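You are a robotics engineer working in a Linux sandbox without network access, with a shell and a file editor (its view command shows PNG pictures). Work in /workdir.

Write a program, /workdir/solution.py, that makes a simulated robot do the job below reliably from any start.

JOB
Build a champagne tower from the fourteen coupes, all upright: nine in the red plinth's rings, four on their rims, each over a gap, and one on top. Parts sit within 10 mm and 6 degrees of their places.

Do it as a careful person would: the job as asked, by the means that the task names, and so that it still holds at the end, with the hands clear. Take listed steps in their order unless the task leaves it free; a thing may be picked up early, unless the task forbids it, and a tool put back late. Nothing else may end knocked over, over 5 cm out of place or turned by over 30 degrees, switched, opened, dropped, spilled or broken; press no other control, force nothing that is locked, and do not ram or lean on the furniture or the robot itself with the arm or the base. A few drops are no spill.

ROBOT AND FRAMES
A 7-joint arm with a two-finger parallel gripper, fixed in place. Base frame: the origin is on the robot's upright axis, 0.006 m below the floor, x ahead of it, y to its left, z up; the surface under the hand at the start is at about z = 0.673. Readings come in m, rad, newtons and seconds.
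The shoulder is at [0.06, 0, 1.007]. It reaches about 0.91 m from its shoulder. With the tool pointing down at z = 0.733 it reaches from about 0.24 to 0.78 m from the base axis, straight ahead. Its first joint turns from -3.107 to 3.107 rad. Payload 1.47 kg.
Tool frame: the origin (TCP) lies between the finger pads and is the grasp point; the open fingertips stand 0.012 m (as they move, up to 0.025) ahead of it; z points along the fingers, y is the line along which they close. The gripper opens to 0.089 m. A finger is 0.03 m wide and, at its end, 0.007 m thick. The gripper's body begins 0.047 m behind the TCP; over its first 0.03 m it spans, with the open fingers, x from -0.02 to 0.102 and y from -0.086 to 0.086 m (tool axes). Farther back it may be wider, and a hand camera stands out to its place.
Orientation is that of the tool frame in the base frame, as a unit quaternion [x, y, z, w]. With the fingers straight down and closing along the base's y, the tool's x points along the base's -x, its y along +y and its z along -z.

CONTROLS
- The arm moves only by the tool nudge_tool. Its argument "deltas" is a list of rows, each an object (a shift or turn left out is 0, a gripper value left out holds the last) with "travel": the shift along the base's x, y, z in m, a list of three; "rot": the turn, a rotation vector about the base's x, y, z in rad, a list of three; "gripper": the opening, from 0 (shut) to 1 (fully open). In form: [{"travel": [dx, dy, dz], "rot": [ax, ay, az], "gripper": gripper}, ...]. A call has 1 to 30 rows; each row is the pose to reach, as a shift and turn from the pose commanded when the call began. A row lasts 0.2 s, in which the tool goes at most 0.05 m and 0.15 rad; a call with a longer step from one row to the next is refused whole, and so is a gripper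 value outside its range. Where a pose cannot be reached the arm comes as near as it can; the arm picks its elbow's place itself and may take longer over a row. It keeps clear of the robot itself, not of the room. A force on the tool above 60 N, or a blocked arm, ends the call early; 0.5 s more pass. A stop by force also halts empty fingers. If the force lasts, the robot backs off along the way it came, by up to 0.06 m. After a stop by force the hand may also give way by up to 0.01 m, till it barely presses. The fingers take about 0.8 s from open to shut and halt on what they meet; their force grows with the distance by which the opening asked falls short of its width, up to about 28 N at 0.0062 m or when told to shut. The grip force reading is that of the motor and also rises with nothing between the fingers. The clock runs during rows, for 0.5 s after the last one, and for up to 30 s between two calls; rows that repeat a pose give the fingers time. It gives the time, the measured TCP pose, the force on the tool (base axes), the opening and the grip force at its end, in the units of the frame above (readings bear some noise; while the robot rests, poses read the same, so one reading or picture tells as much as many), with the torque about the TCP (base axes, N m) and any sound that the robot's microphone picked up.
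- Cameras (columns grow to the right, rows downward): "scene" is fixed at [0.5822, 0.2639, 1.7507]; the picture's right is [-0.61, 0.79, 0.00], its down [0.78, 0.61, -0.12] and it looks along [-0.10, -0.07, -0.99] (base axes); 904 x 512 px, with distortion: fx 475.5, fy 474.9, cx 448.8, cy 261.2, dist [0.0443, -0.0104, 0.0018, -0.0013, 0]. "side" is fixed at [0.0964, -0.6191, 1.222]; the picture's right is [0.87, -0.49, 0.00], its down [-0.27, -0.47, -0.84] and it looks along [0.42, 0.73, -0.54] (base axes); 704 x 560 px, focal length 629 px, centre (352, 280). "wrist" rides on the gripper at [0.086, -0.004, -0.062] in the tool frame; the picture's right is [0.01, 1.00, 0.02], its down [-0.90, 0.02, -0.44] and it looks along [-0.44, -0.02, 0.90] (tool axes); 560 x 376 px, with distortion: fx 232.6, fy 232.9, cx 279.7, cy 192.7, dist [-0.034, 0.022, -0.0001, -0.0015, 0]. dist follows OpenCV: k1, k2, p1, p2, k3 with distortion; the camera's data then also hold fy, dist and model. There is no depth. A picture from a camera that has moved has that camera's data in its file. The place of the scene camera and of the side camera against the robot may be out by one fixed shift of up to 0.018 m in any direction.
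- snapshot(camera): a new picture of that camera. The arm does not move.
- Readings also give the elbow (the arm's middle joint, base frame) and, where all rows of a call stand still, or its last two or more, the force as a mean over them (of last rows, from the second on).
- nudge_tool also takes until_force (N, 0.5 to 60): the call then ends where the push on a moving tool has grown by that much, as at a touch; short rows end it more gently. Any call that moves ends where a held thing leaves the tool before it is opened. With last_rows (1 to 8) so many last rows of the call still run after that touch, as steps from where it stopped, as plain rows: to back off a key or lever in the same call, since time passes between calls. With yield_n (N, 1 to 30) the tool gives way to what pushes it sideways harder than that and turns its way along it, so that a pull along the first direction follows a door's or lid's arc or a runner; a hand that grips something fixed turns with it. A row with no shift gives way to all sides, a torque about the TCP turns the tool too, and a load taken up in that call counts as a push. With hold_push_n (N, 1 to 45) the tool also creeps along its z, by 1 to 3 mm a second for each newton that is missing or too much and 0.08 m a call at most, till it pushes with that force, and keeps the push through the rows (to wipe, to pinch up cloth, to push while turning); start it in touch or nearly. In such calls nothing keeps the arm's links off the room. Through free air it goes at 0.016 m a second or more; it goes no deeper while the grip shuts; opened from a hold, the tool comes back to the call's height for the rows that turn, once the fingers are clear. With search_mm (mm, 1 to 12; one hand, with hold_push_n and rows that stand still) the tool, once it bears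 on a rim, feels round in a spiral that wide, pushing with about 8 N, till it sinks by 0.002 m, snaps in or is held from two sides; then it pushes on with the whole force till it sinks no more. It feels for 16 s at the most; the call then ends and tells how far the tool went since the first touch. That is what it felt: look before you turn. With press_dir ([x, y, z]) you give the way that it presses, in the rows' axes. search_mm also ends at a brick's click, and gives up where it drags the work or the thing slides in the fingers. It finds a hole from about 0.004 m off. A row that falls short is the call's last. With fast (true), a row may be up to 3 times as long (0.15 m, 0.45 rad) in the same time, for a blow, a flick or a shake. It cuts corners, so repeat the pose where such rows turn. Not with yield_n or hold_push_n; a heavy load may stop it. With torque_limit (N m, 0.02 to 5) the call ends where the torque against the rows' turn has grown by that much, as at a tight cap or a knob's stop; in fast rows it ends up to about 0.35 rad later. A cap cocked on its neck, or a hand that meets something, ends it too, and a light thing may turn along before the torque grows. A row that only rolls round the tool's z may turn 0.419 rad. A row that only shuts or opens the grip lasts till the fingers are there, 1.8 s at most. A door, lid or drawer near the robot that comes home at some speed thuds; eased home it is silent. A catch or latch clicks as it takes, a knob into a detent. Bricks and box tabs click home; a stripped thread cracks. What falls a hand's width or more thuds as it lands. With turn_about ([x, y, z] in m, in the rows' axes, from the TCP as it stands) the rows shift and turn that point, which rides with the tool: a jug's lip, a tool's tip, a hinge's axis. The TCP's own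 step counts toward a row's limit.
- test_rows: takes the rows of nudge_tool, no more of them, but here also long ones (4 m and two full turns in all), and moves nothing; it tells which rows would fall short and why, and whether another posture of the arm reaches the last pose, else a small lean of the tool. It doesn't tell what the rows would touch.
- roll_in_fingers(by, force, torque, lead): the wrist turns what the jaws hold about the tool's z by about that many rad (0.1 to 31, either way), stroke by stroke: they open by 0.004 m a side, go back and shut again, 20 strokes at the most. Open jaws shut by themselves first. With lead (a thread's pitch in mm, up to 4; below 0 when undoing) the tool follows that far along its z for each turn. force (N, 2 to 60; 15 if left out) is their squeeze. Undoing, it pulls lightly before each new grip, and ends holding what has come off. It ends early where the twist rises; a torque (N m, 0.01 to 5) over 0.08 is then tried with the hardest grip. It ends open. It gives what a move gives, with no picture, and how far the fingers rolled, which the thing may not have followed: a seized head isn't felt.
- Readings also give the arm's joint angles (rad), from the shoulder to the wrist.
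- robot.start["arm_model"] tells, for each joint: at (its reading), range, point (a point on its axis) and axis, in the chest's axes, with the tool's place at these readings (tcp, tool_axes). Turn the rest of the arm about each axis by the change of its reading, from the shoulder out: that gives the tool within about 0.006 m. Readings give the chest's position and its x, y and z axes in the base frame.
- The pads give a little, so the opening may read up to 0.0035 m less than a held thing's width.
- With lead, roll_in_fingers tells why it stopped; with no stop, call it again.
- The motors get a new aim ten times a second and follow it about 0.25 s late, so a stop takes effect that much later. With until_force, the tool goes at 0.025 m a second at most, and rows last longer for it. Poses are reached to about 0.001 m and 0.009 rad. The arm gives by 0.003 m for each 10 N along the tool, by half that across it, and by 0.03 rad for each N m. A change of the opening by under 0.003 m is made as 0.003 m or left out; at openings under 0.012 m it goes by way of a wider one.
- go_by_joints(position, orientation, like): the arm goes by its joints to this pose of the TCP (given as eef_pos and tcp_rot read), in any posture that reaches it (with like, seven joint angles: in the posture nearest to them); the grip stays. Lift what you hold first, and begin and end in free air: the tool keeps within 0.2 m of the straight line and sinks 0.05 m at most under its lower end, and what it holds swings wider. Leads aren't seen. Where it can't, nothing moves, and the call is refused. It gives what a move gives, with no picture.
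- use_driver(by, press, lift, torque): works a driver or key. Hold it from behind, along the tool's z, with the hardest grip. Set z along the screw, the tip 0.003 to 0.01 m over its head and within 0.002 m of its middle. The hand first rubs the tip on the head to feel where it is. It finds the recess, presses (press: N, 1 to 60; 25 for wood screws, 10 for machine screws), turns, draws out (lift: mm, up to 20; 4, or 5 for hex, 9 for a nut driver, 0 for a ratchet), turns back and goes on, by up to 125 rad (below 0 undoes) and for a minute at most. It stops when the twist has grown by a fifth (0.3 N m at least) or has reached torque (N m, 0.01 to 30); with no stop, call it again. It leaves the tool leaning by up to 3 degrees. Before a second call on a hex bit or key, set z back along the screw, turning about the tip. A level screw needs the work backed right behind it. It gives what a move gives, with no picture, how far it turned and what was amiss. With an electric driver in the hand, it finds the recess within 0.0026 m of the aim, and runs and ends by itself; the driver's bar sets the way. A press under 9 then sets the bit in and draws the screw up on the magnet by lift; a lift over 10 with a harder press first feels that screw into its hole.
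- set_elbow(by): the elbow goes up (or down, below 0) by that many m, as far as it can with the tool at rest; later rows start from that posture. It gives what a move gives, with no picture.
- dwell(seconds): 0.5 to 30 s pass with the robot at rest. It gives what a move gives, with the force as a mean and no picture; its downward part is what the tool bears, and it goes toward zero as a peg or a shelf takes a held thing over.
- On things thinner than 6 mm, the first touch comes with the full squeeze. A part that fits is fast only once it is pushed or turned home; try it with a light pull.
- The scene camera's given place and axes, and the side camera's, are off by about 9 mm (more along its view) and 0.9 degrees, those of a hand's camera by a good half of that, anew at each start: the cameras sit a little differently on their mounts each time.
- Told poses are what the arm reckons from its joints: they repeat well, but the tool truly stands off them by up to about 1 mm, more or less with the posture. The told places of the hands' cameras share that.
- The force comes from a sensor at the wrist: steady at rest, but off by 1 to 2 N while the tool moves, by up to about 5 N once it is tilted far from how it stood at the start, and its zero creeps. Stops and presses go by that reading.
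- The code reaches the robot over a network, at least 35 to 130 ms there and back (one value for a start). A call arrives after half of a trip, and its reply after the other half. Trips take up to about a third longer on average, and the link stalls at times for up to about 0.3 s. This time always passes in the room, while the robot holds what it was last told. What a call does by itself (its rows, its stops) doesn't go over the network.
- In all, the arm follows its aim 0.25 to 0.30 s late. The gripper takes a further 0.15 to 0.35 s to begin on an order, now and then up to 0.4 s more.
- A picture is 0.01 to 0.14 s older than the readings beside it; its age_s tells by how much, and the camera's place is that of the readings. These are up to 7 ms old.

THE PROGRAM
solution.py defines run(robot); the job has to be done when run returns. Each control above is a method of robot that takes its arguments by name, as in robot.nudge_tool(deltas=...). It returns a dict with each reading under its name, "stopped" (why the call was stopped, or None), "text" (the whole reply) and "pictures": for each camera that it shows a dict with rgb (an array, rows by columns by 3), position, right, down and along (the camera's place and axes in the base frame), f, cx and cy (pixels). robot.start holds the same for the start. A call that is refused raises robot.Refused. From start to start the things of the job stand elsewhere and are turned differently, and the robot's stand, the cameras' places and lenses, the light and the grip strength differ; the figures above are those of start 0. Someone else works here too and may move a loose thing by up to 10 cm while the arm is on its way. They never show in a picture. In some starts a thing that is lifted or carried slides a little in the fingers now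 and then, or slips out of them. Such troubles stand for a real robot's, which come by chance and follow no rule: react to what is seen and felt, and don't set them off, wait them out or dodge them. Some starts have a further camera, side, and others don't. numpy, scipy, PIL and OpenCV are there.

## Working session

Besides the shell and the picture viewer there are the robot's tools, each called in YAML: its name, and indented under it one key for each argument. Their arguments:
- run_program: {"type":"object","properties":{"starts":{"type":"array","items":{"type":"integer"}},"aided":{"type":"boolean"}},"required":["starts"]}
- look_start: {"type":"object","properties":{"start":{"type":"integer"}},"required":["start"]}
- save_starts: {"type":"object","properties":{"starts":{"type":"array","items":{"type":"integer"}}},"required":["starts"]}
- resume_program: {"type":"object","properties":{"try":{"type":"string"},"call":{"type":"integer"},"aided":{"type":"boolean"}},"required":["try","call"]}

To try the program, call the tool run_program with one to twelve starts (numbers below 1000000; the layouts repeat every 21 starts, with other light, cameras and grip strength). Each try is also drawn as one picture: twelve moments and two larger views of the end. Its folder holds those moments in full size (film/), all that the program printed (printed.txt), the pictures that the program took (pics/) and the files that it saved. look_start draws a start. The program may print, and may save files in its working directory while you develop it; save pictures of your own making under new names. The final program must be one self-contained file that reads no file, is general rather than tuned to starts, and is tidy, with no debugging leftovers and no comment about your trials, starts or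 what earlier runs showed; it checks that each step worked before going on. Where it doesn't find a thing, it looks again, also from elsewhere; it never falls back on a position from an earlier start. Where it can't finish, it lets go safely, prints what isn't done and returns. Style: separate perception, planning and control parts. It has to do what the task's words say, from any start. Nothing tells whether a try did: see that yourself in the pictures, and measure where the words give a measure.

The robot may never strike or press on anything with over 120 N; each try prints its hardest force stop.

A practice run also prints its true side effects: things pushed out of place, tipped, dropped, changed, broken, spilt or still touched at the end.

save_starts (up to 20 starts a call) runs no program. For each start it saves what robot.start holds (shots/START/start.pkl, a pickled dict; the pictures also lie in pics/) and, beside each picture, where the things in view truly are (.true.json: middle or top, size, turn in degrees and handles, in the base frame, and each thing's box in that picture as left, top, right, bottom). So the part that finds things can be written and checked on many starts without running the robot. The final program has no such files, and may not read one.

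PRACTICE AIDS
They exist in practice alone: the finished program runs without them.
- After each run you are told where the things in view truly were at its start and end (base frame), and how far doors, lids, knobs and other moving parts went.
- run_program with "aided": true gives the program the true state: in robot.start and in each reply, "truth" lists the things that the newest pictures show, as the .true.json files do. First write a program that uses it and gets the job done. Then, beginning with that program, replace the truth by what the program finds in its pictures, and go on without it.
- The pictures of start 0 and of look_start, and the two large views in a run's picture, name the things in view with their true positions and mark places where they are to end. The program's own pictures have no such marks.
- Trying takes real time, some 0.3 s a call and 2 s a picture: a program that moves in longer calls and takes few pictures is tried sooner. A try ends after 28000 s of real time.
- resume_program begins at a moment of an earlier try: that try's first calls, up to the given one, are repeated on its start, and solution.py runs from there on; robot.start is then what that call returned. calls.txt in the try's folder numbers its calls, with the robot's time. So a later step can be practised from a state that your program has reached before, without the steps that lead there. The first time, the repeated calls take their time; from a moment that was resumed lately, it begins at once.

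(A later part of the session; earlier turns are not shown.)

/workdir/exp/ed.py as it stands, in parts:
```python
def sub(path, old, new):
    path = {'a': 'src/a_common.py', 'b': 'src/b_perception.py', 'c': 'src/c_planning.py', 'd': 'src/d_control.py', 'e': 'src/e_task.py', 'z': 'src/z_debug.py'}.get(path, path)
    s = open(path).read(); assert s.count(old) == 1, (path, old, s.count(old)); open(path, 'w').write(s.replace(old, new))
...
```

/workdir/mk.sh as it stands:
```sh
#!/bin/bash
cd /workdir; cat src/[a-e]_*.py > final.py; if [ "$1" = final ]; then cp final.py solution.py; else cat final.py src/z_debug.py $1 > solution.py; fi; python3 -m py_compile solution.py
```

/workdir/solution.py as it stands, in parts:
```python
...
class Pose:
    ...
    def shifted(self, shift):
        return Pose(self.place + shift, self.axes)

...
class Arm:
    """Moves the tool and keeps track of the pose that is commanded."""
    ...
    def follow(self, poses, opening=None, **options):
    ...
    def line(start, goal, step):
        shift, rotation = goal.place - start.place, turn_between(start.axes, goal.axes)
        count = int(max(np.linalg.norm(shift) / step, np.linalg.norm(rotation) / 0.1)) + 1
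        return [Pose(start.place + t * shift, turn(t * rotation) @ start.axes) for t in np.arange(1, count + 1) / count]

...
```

```bash
cd /workdir; cat src/e_task.py
```

```text
# ---------------------------------------------------------------------- task

SEEN = 0.25         # the least edge support at which a thing counts as seen
IN_PLACE = 0.0085   # how far off its place a coupe may stay
WELL_SET = 0.004    # a coupe that is set down farther off gets a second try

# Viewpoints: the hand's twist and the leans to try (degrees), and the camera's distance.
PLINTH_VIEWS = [(135, (0,), 0.42), (100, (-15, 0), 0.30), (60, (0, 15), 0.29), (45, (35, 20), 0.42),
                (0, (0, 15), 0.30), (0, (45, 35), 0.34), (-45, (35, 20), 0.30), (-70, (0, 15), 0.44),
                (-100, (-15, 0), 0.40), (-135, (0,), 0.29), (-120, (-10, 0, 15), 0.5), (-80, (-10, 0, 15), 0.35),
                (80, (-10, 0, 15), 0.5), (120, (-10, 0, 15), 0.35)]
CLOSE_VIEWS = [(twist, (0, 20, 40, 60), 0.3) for twist in (120, 70, 30, -30, -70, -120)]
# Rounds over the table: the distance from the shoulder, and bearings from the plinth's (degrees).
TABLE_ROUNDS = [(0.52, (-45, -20, 20, 45)), (0.68, (-50, -25, 0, 25, 50)), (0.36, (-60, -30, 0, 30, 60))]


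@dataclass(frozen=True, eq=False)
class Load:
    """The coupe in the fingers, in the tool frame: the middle of its rim, its axis
    and the pinched point; and the grip by which it was taken."""
    rim: np.ndarray
    axis: np.ndarray
    pinch: np.ndarray
    grip: Grip

    def balls(self, shape):
        across = unit(np.cross(self.axis, [0, 1, 0]))
        spokes = turn(np.outer(np.arange(8) * np.pi / 4, self.axis)) @ across
        points = np.vstack([self.rim - depth * shape.height * self.axis + width * shape.radius * spokes
                            for depth, width in ((0.2, 1.05), (1.0, 0.9))])
        return np.column_stack([points, np.zeros(len(points))])

    def upright_at(self, rim, axes):
        """The tool's pose, as near these axes as can be, that holds it upright with its rim there."""
        axis = axes @ self.axis
        axes = Rotation.align_vectors([UP], [axis])[0].as_matrix() @ axes
        return Pose(rim - axes @ self.rim, axes)


class Builder:
    def __init__(self, robot):
        self.robot, self.arm = robot, Arm(robot)
        self.camera = HandCamera(self.arm)
        self.plinth, self.shape = None, Shape(0.08, 0.1)
        self.planner = Planner(self.arm.kinematics, self.shape, self.arm.pose.place[2] - 0.1)
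        self.loose = []    # rims of the coupes that are still to be used
        self.tower = {}    # slot -> rim, as last seen
        self.spots = []    # places from which coupes were taken
        self.doubted = []  # places where a single view seemed to show a further coupe
        self.set_twice = set()
        self.load = None

    # Moving and looking

    def standing(self, but=None):
        return [rim for rim in self.loose + list(self.tower.values()) if rim is not but]

    @property
    def carried(self):
        """Balls that cover the hand and what it holds."""
        return np.vstack([HAND] + ([self.load.balls(self.shape)] if self.load else []))

    @property
    def missing(self):
        return max(0, COUPES - len(self.standing()) - bool(self.load))

    def travel(self, goal):
        route = self.planner.route(self.arm.joints, self.arm.aim, goal, self.carried, self.standing())
        if route is None:
            raise Setback("there is no free way")
        if np.linalg.norm(route[0].place - self.arm.aim.place) > 0.002:
            self.arm.move(route[0])
        self.arm.swing(route[1])
        if np.linalg.norm(route[1].place - goal.place) > 0.002:
            self.arm.move(goal)
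        else:
            self.arm.rest()

    def views_of(self, target, viewpoints):
        """Views of the target from those of the viewpoints where the arm can stand."""
        views = []
        for viewpoint in viewpoints:
            pose = self.planner.viewpoint(self.camera.mount, target, *viewpoint, self.carried, self.standing())
            try:
                if pose:
                    self.travel(pose)
                    views.append(self.camera.look())
            except Setback as reason:
                print(f"Leaving out a view: {reason}.")
        return views

    def from_this_side(self, viewpoints):
        """The viewpoints, mirrored so that they begin where the hand is twisted now."""
        return [(self.arm.side * twist, leans, distance) for twist, leans, distance in viewpoints]

    # Finding the plinth and the coupes

    def plinth_guesses(self):
        """Where to look for the plinth: at what is red in the first pictures, then all over the table."""
        z = self.robot.start["eef_pos"][2] - 0.29
        pictures = self.robot.start["pictures"]
        views = [View(pictures[name]) for name in ("scene", "wrist", "side") if name in pictures]
        patches = [(view, red_patch(view)) for view in views]
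        return ([view.on_level(pixel, z)[0] for view, pixel in patches if pixel is not None]
                + [at_height(self.arm.kinematics.shoulder + 0.48 * level(b), z) for b in (0.4, 1.0, -0.2, -0.8)])

    def first_sighting(self):
        viewpoints = self.from_this_side([(twist, (0, 15, 30), 0.45) for twist in (120, 70)])
        for guess, viewpoint in product(self.plinth_guesses(), viewpoints):
            for _ in range(2):
                views = self.views_of(guess, [viewpoint])
                pixel = red_patch(views[0]) if views else None
                if pixel is None:
                    break
                sighting = find_rings(views[0])
                if sighting:
                    return sighting
                guess = views[0].on_level(pixel, guess[2])[0]
        raise Setback("the plinth is nowhere to be seen")

    def locate_plinth(self):
        """Finds the plinth and calibrates the camera on its rings; gives the views that agree."""
        sightings = [self.first_sighting()]
        self.plinth = sightings[0].plinth
        for viewpoint in 3 * self.from_this_side(PLINTH_VIEWS):
            sighting = next(map(find_rings, self.views_of(self.plinth.centre, [viewpoint])), None)
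            if sighting is None:
                continue
            sightings.append(sighting)
            self.plinth, self.camera.error, misfit = calibrate(sightings)
            if misfit > 0.6:
                print("Looking again: the views of the plinth do not agree.")
                sightings, self.plinth, self.camera.error = [sighting], sighting.plinth, np.zeros(9)
            elif len(sightings) >= 3:
                self.planner.floor = self.plinth.centre[2] + 0.11
            ranges = [np.linalg.norm(s.view.pose.place - self.plinth.centre) for s in sightings]
            if len(sightings) >= (9 if np.ptp(ranges) > 0.09 else 14):
                break
        if len(sightings) < 4:
            raise Setback("the plinth's rings can't be made out")
        return [sighting.view for sighting in sightings]

    def rim_places(self, centre, reach):
        """Where the rim of a loose coupe can be, on the table or on the plinth."""
        rims = at_height(centre, self.plinth.centre[2] + self.shape.height) + square(reach, 0.004)
        rims = rims[(apart(rims, centre) < reach) & (apart(rims, self.arm.kinematics.shoulder) < 1.0)]
        for rim in self.tower.values():
            rims = rims[(apart(rims, rim) > 1.8 * self.shape.radius) | (rims[:, 2] < rim[2] - 0.03)]
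        rims[self.plinth.distance(rims) > 0, 2] -= self.shape.plinth_height
        return rims

    def note(self, slot, rim):
        """Counts a coupe seen at a slot as part of the tower, or as loose if it has to be moved again."""
        borne = all(other in self.tower for other in SLOTS if other.bears(slot))
        if borne and apart(rim, self.plinth.point(slot.cell)) < IN_PLACE:
            self.tower[slot] = rim
        else:
            self.loose.append(rim)

    def read_tower(self, views):
        """Replaces all that is known by what the views show on the plinth.
        Coupes under others are faint, so they count as moved only where that is plain to see."""
        plinth, support = fit_plinth(views, self.plinth, 0.16)
        if support > SEEN:
            self.plinth = plinth
        seen = {}
        for slot in reversed(SLOTS):
            place = slot.rim(self.plinth, self.shape)
            rim, support = fit_standing(views, self.shape, place, 0.02)
            if any(slot.bears(other) for other in seen):
                moved = support > max(0.8 * SEEN, fit_standing(views, self.shape, place, 0.002)[1] + 0.08)
                seen[slot] = rim if moved else place
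            elif support > SEEN or (slot in self.tower and support > 0.7 * SEEN):
                seen[slot] = rim if support > SEEN else place
        self.tower, self.loose = {}, []
        for slot in reversed(seen):
            self.note(slot, seen[slot])

    def read_table(self, views):
        """Adds the coupes that the views show anywhere else."""
        places = self.rim_places(self.plinth.centre, 0.85)
        for rim in self.loose:
            places = places[np.linalg.norm(places - rim, axis=1) > 1.8 * self.shape.radius]
        found = find_standing(views, self.shape, places, self.missing + 4)[:self.missing]
        self.loose += [rim for rim, support in found if support > SEEN]

    def search_rounds(self, former):
        """Rounds of (target, viewpoints): over the table, and last at where missing coupes were seen before."""
        arm = self.arm.kinematics
        middle, ahead = at_height(arm.shoulder, self.plinth.centre[2]), arm.bearing(self.plinth.centre)
        for radius, bearings in TABLE_ROUNDS:
            yield [(middle + radius * level(ahead + way * np.radians(bearing)), [(way * 90, (0, 15, 35), 0.43)])
                   for way, bearing in product((self.arm.side, -self.arm.side), bearings)]
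        yield [(rim, CLOSE_VIEWS[1:-1]) for rim in former if not among(rim, self.loose)]

    def survey(self, views=(), trust_table=False):
        """Looks at the tower, and over more and more of the table while coupes are missing."""
        former = [rim for rim in self.loose if self.plinth.distance(rim) > 0]
        top = max([rim[2] for rim in self.standing()] + [self.planner.floor])
        views = list(views) or self.views_of(at_height(self.plinth.centre, top - 0.07), self.from_this_side(CLOSE_VIEWS))
        self.read_tower(views)
        if trust_table:
            self.loose += former
        for targets in self.search_rounds(former):
            if not self.missing:
                return
            views += [view for target in targets for view in self.views_of(*target)]
            self.read_tower(views)
            self.read_table(views)

    def explore(self):
        views = self.locate_plinth()
        self.shape = measure_shape(views, self.plinth)
        rims_z = self.plinth.centre[2] - self.shape.plinth_height + self.shape.height
        self.planner = Planner(self.arm.kinematics, self.shape, rims_z)
        self.survey(views)

    # Checking

    def check_around(self, view, rim):
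        """No coupe but the known ones may stand on the table near this place.
        A single view can mislead, so each place raises doubt only once."""
        reach = 2 * self.shape.radius + 0.035
        places = self.rim_places(rim, 1.6 * reach)
        for other, support in find_standing([view], self.shape, places[self.plinth.distance(places) > 0], 6):
            if support > 1.3 * SEEN and apart(other, rim) < reach and not among(other, self.standing() + self.doubted):
                self.doubted.append(other)
                raise Setback("another coupe has come to stand in the way")

    def check_plinth(self, view):
        if fit_plinth([view], self.plinth, 0.13)[1] > max(SEEN, refine_plinth([view], self.plinth)[1] + 0.1):
            raise Setback("the plinth is not where it was")

    def check_load(self):
        """Measures how the coupe sits in the fingers; gives the view."""
        for spread, least in (((0.0015, 0.06), 1.3 * SEEN), ((0.004, 0.18), SEEN)):
            if not self.arm.pinching:
                raise Setback("the coupe has left the fingers")
            view = self.camera.look()
            tool, load = self.camera.tool(view), self.load
            rim, axis, support = fit_held(view, self.shape, tool.point(load.rim), tool.axes @ load.axis,
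                                          tool.point(load.pinch), spread)
            if support > least:
                self.load = replace(load, rim=tool.inverse().point(rim), axis=axis @ tool.axes)
                return view
        raise Setback("the coupe can't be made out in the fingers")

    # Handling one coupe

    def take(self, rim, approach):
        pose = approach.grip.pose(rim, approach.heading, self.shape)
        depth = approach.grip.depth(self.shape)
        self.planner.tried.append(np.r_[rim, pose.place])
        self.arm.set_opening(PINCH_OPENING)
        self.travel(pose.shifted((depth + HEADROOM) * UP))
        view = self.camera.look()
        seen, support = fit_standing([view], self.shape, rim, 0.012)
        if support < SEEN or apart(seen, rim) > 0.006:
            raise Setback("a coupe is not where it was")
        self.check_around(view, rim)
        pose = pose.shifted(seen - rim)
        if self.arm.feel([(pose.shifted((depth + 0.01) * UP), 0.005), (pose, 0.004)], 3.0):
            raise Setback("the fingers met something on their way down")
        self.arm.set_opening(0.0)
        if not self.arm.pinching:
            self.arm.set_opening(max(PINCH_OPENING, self.arm.opening + 0.006))
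            raise Setback("the fingers did not close on the bowl's wall")
        middle = pose.inverse().point(seen)
        self.load = Load(middle, UP @ pose.axes, middle * [1, 0, 1], approach.grip)
        self.spots.append(seen)
        self.loose = [other for other in self.loose if other is not rim]
        self.arm.move(pose.shifted(0.015 * UP), 0.005)
        self.check_load()
        self.lift()

    def lift(self):
        """Raises the coupe in the fingers clear of its neighbours."""
        rim = self.arm.aim.point(self.load.rim)
        rise = self.planner.over(rim, self.standing())
        if rise > 0.002:
            self.arm.move(self.arm.aim.shifted(rise * UP), 0.02)

    def hover(self, rim, approach):
        """The pose that holds the coupe upright over a place, clear of the neighbours."""
        axes = hand_axes(approach.heading, approach.grip.lean)
        return self.load.upright_at(rim + self.planner.over(rim, self.standing()) * UP, axes)

    def carry(self, rim, approach):
        """Brings the coupe over a place; gives the view from there."""
        self.travel(self.hover(rim, approach))
        return self.check_load()

    def lower(self, rim, stages, force):
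        """Brings the coupe straight over a place and down by stages (height over the place, step);
        tells whether it met something."""
        pose = self.load.upright_at(rim, self.arm.aim.axes)
        way = [(pose.shifted(height * UP), step) for height, step in stages]
        return self.arm.feel([(pose.at_height(self.arm.aim.place[2]), 0.003)] + way, force)

    def set_down(self, rim):
        """Lowers the coupe from over a place until its foot just bears there."""
        def check():
            view = self.check_load()
            if self.plinth.distance(rim) < 0:
                self.check_plinth(view)

        if self.arm.aim.point(self.load.rim)[2] - rim[2] > 0.045:
            if self.lower(rim, [(0.028, 0.005)], 3.0):
                raise Setback("the coupe met something on its way down")
            check()
        for play in (0.0028, 0.0035, 0.0045, 0.0055):
            touched = self.lower(rim, [(0.010, 0.004), (0.0045, 0.001)], 1.8) or self.arm.touch_down(0.011)
            check()
            held = self.arm.pose.point(self.load.rim)
            foot = held - self.shape.height * self.arm.pose.axes @ self.load.axis
            if touched and apart(foot, rim) < play and max(held[2] - rim[2], apart(foot, held)) < play + 0.0015:
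                return
            self.arm.move(self.arm.aim.shifted(0.012 * UP), 0.004)
            self.check_load()
        raise Setback("the coupe would not sit down in its place")

    def let_go(self, rim):
        """Opens a little and slides off the wall; goes down again if the coupe comes along.
        Gives its rim as seen from above."""
        low, across = self.arm.aim, self.arm.aim.axes[:, 1]
        along_wall, depth = unit(UP - across * across[2]), self.load.grip.depth(self.shape)
        self.arm.set_opening(self.arm.opening + 0.0055)
        self.load = None
        for _ in range(5):
            for rise, step in ((0.008, 0.002), (depth + HEADROOM, 0.008)):
                self.arm.follow(Arm.line(self.arm.aim, low.shifted(rise * along_wall), step) + [low.shifted(rise * along_wall)])
                view = self.camera.look()
                (seen, stands), (_, hangs) = (fit_standing([view], self.shape, rim + z * UP, 0.015) for z in (0, rise))
                if stands < max(SEEN, hangs):
                    break
            else:
                return seen
            self.arm.feel([(low.shifted(-0.001 * along_wall), 0.002)], 2.0)
        self.loose.append(rim)
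        raise Setback("the coupe is not seen where it was set down")

    # Building

    def fetch(self, rims, places):
        """Takes the first of the coupes that can be brought to one of the places."""
        for rim, place in product(rims, places):
            approaches = self.planner.transfer(rim, place, self.standing(but=rim))
            if approaches:
                return self.take(rim, approaches[0])
        raise Setback("no coupe can be brought to the next place")

    def deliverable(self, places):
        """The first of the places to which the held coupe can be brought, and how."""
        for place in places:
            approach = self.planner.approach(place, self.load.grip, self.standing(), 0.625)
            approach = approach or self.planner.approach(place, self.load.grip, self.standing(), 0.642)
            if approach:
                return place, approach
        raise Setback("the coupe can't be brought to a place in this grip")

    def free_spots(self):
        """Places on the table that are known to be free, the handiest first."""
        free = [spot for spot in self.spots if self.plinth.distance(spot) > self.shape.radius
                and all(apart(spot, rim) > 2.3 * self.shape.radius for rim in self.standing())]
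        return sorted(free, key=lambda spot: self.planner.urgency(spot, self.plinth))

    def put_aside(self):
        spot, approach = self.deliverable(self.free_spots())
        self.lift()
        self.check_around(self.carry(spot, approach), spot)
        self.set_down(spot)
        self.loose.append(self.let_go(spot))

    def put_in(self, slot):
        target = slot.rim(self.plinth, self.shape)
        self.check_plinth(self.carry(*self.deliverable([target])))
        self.set_down(target)
        rim = self.let_go(target)
        askew = apart(rim, target) > WELL_SET and slot != SLOTS[-1] and slot not in self.set_twice
        if askew and self.planner.transfer(rim, target, self.standing()):
            self.set_twice.add(slot)
            self.loose.append(rim)
        else:
            self.note(slot, rim)

    def fill(self, slot):
        """Brings a coupe to the slot, first any that stands astray on the plinth.
        Where several do, they are taken off it from the top down."""
        queue = sorted(self.loose, key=lambda rim: -self.planner.urgency(rim, self.plinth))
        astray = [rim for rim in queue if self.plinth.distance(rim) < 0]
        crowded = len(astray) + bool(self.load) > 1
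        if not self.load:
            self.fetch(astray[:1] or queue, self.free_spots() if crowded else [slot.rim(self.plinth, self.shape)])
        if crowded:
            self.put_aside()
        else:
            self.put_in(slot)

    def back_off(self):
        """Brings the hand, with whatever it still holds, up and clear of the rims."""
        self.arm.rest()
        if not self.arm.pinching:
            self.load = None
        rise = self.planner.over(self.arm.aim.point(self.load.rim), self.standing()) if self.load else 0.06
        self.arm.follow(Arm.line(self.arm.aim, self.planner.raised(self.arm.aim, self.arm.aim.place[2] + rise), 0.01))

    def recover(self):
        """Frees the hand and takes stock anew."""
        self.back_off()
        try:
            if self.load:
                self.put_aside()
        except Setback as reason:
            print(f"Putting the coupe aside did not work: {reason}.")
            self.back_off()
        self.survey()

    def build(self):
        self.explore()
        setbacks = 0
        for _ in range(4 * COUPES):
            free = [slot for slot in SLOTS if slot not in self.tower]
            if not free:
                return
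            slot = self.planner.next_slot(free, self.plinth)
            try:
                self.fill(slot)
                setbacks = 0
                if all(other in self.tower for other in SLOTS if other.tier == slot.tier):
                    self.survey(trust_table=True)
            except Setback as reason:
                setbacks += 1
                if setbacks > 3:
                    raise
                print(f"Looking again: {reason}.")
                self.recover()
        raise Setback("the coupes would not stay in their places")

    def give_up(self):
        """Stands a held coupe on the table by feel, and brings the hand clear."""
        self.back_off()
        if self.load:
            spot, approach = self.deliverable(self.free_spots())
            self.travel(self.hover(spot, approach))
            self.lower(spot, [(0.015, 0.004), (-0.01, 0.001)], 2.5)
            self.arm.set_opening(PINCH_OPENING)
            self.back_off()


def run(robot):
    builder = Builder(robot)
    try:
        builder.build()
        print("The tower stands.")
    except (Setback, robot.Refused) as reason:
        print(f"Not done: {COUPES - len(builder.tower)} coupes are not in the tower; {reason}.")
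        try:
            builder.give_up()
        except (Setback, robot.Refused) as reason:
            print(f"Not done: the hand is not clear; {reason}.")
```

```bash
cd /workdir; cat src/z_debug.py; cat exp/i1.py; cat exp/lib.py; cat exp/ed.py; cat sumr.sh lg.sh
```

```text
# ---- development harness (not part of the final file)
import pickle, time, builtins, traceback
_out = open('out.txt', 'w'); _LOG = []; _S = {'truth': None, 't': 0, 'n': 0}
def _p(*a): builtins.print('%4d %6.1f' % (_S['n'], _S['t']), *a, file=_out, flush=True)
def print(*a): _p('PRINT', *a); builtins.print(*a)
def _mm(x): return np.round(np.asarray(x) * 1000, 1).tolist()
class _Robot:
    def __init__(s, r): s.r = r; s.start = r.start; s.Refused = r.Refused
    def __getattr__(s, name):
        def call(**kw):
            _S['n'] += 1
            try: o = getattr(s.r, name)(**kw)
            except s.Refused as e: _p('REFUSED', name, e, kw if name != 'nudge_tool' else ''); raise
            if 'time' in o: _S['t'] = o['time']; _S['last'] = {k: o[k] for k in ('eef_pos', 'tcp_rot', 'opening')}
            if 'time' in o: _S.setdefault('trace', []).append(dict(n=_S['n'], name=name, **{k: o.get(k) for k in ('time', 'eef_pos', 'tcp_rot', 'opening', 'truth', 'ft_force', 'moment')}))
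            if name == 'snapshot':
                _S['truth'] = o.get('truth'); pic = dict(o['pictures'][kw['camera']]); pic['rgb'] = cv2.imencode('.png', pic['rgb'])[1]
                _LOG.append(dict(n=_S['n'], pic=pic, truth=o.get('truth'), **_S.get('last', {})))
            elif 'quiet' in _S and not o['stopped'] and 'heard' not in o: _S['quiet'].append(o['mean force'][2])
            elif 'time' in o and name != 'dwell':
                extra = {k: v for k, v in o.items() if k not in ('stopped', 'text', 'time', 'eef_pos', 'tcp_rot', 'ft_force', 'moment', 'opening', 'grip_force', 'joint angles', 'elbow', 'chest position', 'chest axes', 'truth', 'pictures', 'mean force') and 'joints allow' not in k and 'stopped in' not in k}
                _p('  .', name[:5], kw.get('until_force', ''), o['eef_pos'], 'F', o['ft_force'], 'op', o['opening'], 'q', np.round(o['joint angles'], 1).tolist(), (o['stopped'] or '')[:90], 'EXTRA %s' % extra if extra else '')
            return o
        return call
def _near(p):
    if not _S['truth']: return ''
    t = min((t for t in _S['truth'] if 'coupe' in t['name']), key=lambda t: np.linalg.norm(np.array(t['centre']) - p), default=None)
    return t and 'true-est %s tilt %s' % (_mm(np.array(t['centre']) - p), t['tilt'])
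def _wrap(owner, name, after):
    f = owner[name] if isinstance(owner, dict) else getattr(owner, name)
    def g(*a, **k):
        r = f(*a, **k); after(r, *a, **k); return r
    if isinstance(owner, dict): owner[name] = g
    else: setattr(owner, name, g)
_wrap(globals(), 'calibrate', lambda r, s: _p('cal', len(s), _mm(r[0].centre), round(r[0].pitch, 4), _mm(r[1][:7]), round(r[2], 2)))
_wrap(globals(), 'measure_shape', lambda r, *a: _p('SHAPE', r))
_wrap(globals(), 'find_standing', lambda r, v, *a: _p('found', len(v), [round(float(s), 2) for _, s in r]))
def _pl(r, v, p, reach):
    t = [t['centre'][:2] + [t['yaw'] % 90] for t in _S['truth'] or [] if 'plinth' in t['name']]
    _p('plinth', len(v), _mm(r[0].centre - p.centre)[:2], 'sup %.2f here %.2f' % (r[1], refine_plinth(v, p)[1]), _mm(r[0].centre), round(np.degrees(r[0].yaw) % 90, 1), t)
_wrap(globals(), 'fit_plinth', _pl)
_wrap(globals(), 'fit_standing', lambda r, v, sh, rim, reach=0: reach > 0.008 and _p('stand', len(v), reach, _mm(r[0] - rim), 'sup %.2f' % r[1], _near(r[0] - sh.height / 2 * UP)))
_wrap(globals(), 'fit_held', lambda r, v, sh, rim, ax, *a: _p('held moved', _mm(r[0] - rim), 'turned %.1f tilt %.1f sup %.2f' % (np.degrees(np.arccos(min(1, r[1] @ ax))), np.degrees(np.arccos(min(1, r[1][2]))), r[2]), _near(r[0] - sh.height / 2 * r[1])))
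_take = Builder.take
def _t(b, rim, ap):
    _p('CHOOSE', len(b.tower), _mm(rim), 'lean %.0f side %d' % (np.degrees(ap.grip.lean), ap.grip.side), 'tw', round(np.degrees(wrap(ap.heading - b.arm.kinematics.bearing(rim)))), 'cost %.2f' % ap.cost); return _take(b, rim, ap)
Builder.take = _t
_td = Arm.touch_down
def _d(a, depth):
    _S['quiet'] = []; z = a.pose.place[2]
    try: r = _td(a, depth)
    finally: f = _S.pop('quiet')
    _p('TOUCH', r, 'sank %.1f' % (1000 * (z - a.pose.place[2])), np.round(np.array(f[-4:]) - np.median(f), 2).tolist()); return r
Arm.touch_down = _d
_wrap(Builder, '__init__', lambda r, b, *a: _S.update(b=b))
_run = run
def run(robot):
    t = time.time()
    try: _run(_Robot(robot))
    finally:
        b = _S['b']; _p('END real %.0f' % (time.time() - t))
        if robot.start.get('truth'):
            tr = robot.snapshot(camera='scene')['truth']; pl = [t for t in tr if 'plinth' in t['name']][0]; cs = [t for t in tr if 'coupe' in t['name']]; H = cs[0]['size'][2]
            P = Plinth(np.array(pl['centre']) + H / 12 * UP, b.plinth.yaw + wrap(4 * (np.radians(pl['yaw']) - b.plinth.yaw)) / 4, 0.303 * pl['size'][0])
            _p('RESULT', len(cs), 'H %.4f/%.4f' % (b.shape.height, H), 'off', [round(1000 * min(np.linalg.norm(P.point(s.cell) + (s.tier + 0.5) * H * UP - t['centre']) for t in cs)) for s in SLOTS], 'tilt', max(t['tilt'] for t in cs))
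        pickle.dump(dict(log=_LOG, trace=_S.get('trace'), error=b.camera.error, plinth=b.plinth and (b.plinth.centre, b.plinth.yaw, b.plinth.pitch), height=b.shape.height, mount=(b.camera.mount.place, b.camera.mount.axes)), open('log.pkl', 'wb'))
# injection: drop the first coupes, survey, end
def _build(b):
    b.explore(); rng = np.random.default_rng(2)
    for k in range(4):
        q = sorted(b.loose, key=lambda r: rng.random())
        try:
            b.fetch(q, [SLOTS[4].rim(b.plinth, b.shape)]); b.arm.move(b.arm.aim.shifted(-0.05 * UP)); b.arm.set_opening(b.arm.opening + 0.007)
        except Setback as e: print(e)
        b.arm.set_opening(0.02); b.back_off(); b.load = None
    _p('SURVEY'); b.survey()
Builder.build = _build
import sys, pickle, glob; sys.path.insert(0, '/workdir')
from final import *
def load_run(path):
    d = pickle.load(open(path + '/log.pkl', 'rb'))
    plinth = Plinth(*d['plinth']); shape = Shape(plinth.pitch, d['height'])
    class R:
        def snapshot(s, camera): return {'pictures': {'wrist': s.pic}}
    class A: robot = R()
    cam = HandCamera.__new__(HandCamera); cam.arm = A(); cam.error = d['error']; cam.mount = Pose(*d['mount']) if 'mount' in d else None
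    def view(e):
        pic = dict(e['pic']); pic['rgb'] = cv2.imdecode(pic['rgb'], 1)
        if cam.mount is None: cam.mount = Pose(np.array(e['eef_pos']), Rotation.from_quat(e['tcp_rot']).as_matrix()).inverse() @ View(pic).told
        cam.arm.robot.pic = pic; cam.arm.opening = e['opening']
        return cam.look()
    return d['log'], plinth, shape, view, cam
def true_rims(e, shape): return np.array([np.array(t['centre']) + shape.height / 2 * UP for t in e['truth'] if 'coupe' in t['name']])
def sub(path, old, new):
    path = {'a': 'src/a_common.py', 'b': 'src/b_perception.py', 'c': 'src/c_planning.py', 'd': 'src/d_control.py', 'e': 'src/e_task.py', 'z': 'src/z_debug.py'}.get(path, path)
    s = open(path).read(); assert s.count(old) == 1, (path, old, s.count(old)); open(path, 'w').write(s.replace(old, new))
def between(path, a, b, new):
    path = {'a': 'src/a_common.py', 'b': 'src/b_perception.py', 'c': 'src/c_planning.py', 'd': 'src/d_control.py', 'e': 'src/e_task.py', 'z': 'src/z_debug.py'}.get(path, path)
    s = open(path).read(); assert s.count(a) == 1, a; i = s.index(a); j = s.index(b, i + 1) if b else len(s); open(path, 'w').write(s[:i] + new + s[j:])
#!/bin/bash
n=${1:-$(ls /workdir/runs | tail -1 | cut -d_ -f1)}
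for d in $(ls -dv /workdir/runs/${n}_*); do echo "== $(basename $d)"; grep -E 'PRINT|REFUSED|RESULT|END|heard|left the tool' $d/out.txt | sed -E 's/\. (nudge|go_by).* op / op /' | cut -c1-170; done
#!/bin/bash
awk -v a=$2 -v b=$3 '$1>=a && $1<=b' /workdir/runs/$1/out.txt | sed -E 's/stopped in row ([0-9]+): the force on the tool changed.*/TOUCH r\1/; s/; the commanded.*//; s/, /,/g; s/ +/ /g' | cut -c1-${4:-170}
```

```bash
cd /workdir; python3 - <<'E'
import sys; sys.path.insert(0,'exp')
from ed import *
sub('e', """                self.arm.follow(Arm.line(self.arm.aim, low.shifted(rise * along_wall), step) + [low.shifted(rise * along_wall)])
""", """                high = low.shifted(rise * along_wall)
                self.arm.follow(Arm.line(self.arm.aim, high, step) + [high])
""")
E
./mk.sh final; awk 'length>120{print FILENAME": "FNR": "length}' solution.py; wc -l solution.py
```

```text
solution.py: 845: 122
solution.py: 847: 122
solution.py: 871: 121
solution.py: 1075: 121
1336 solution.py
```

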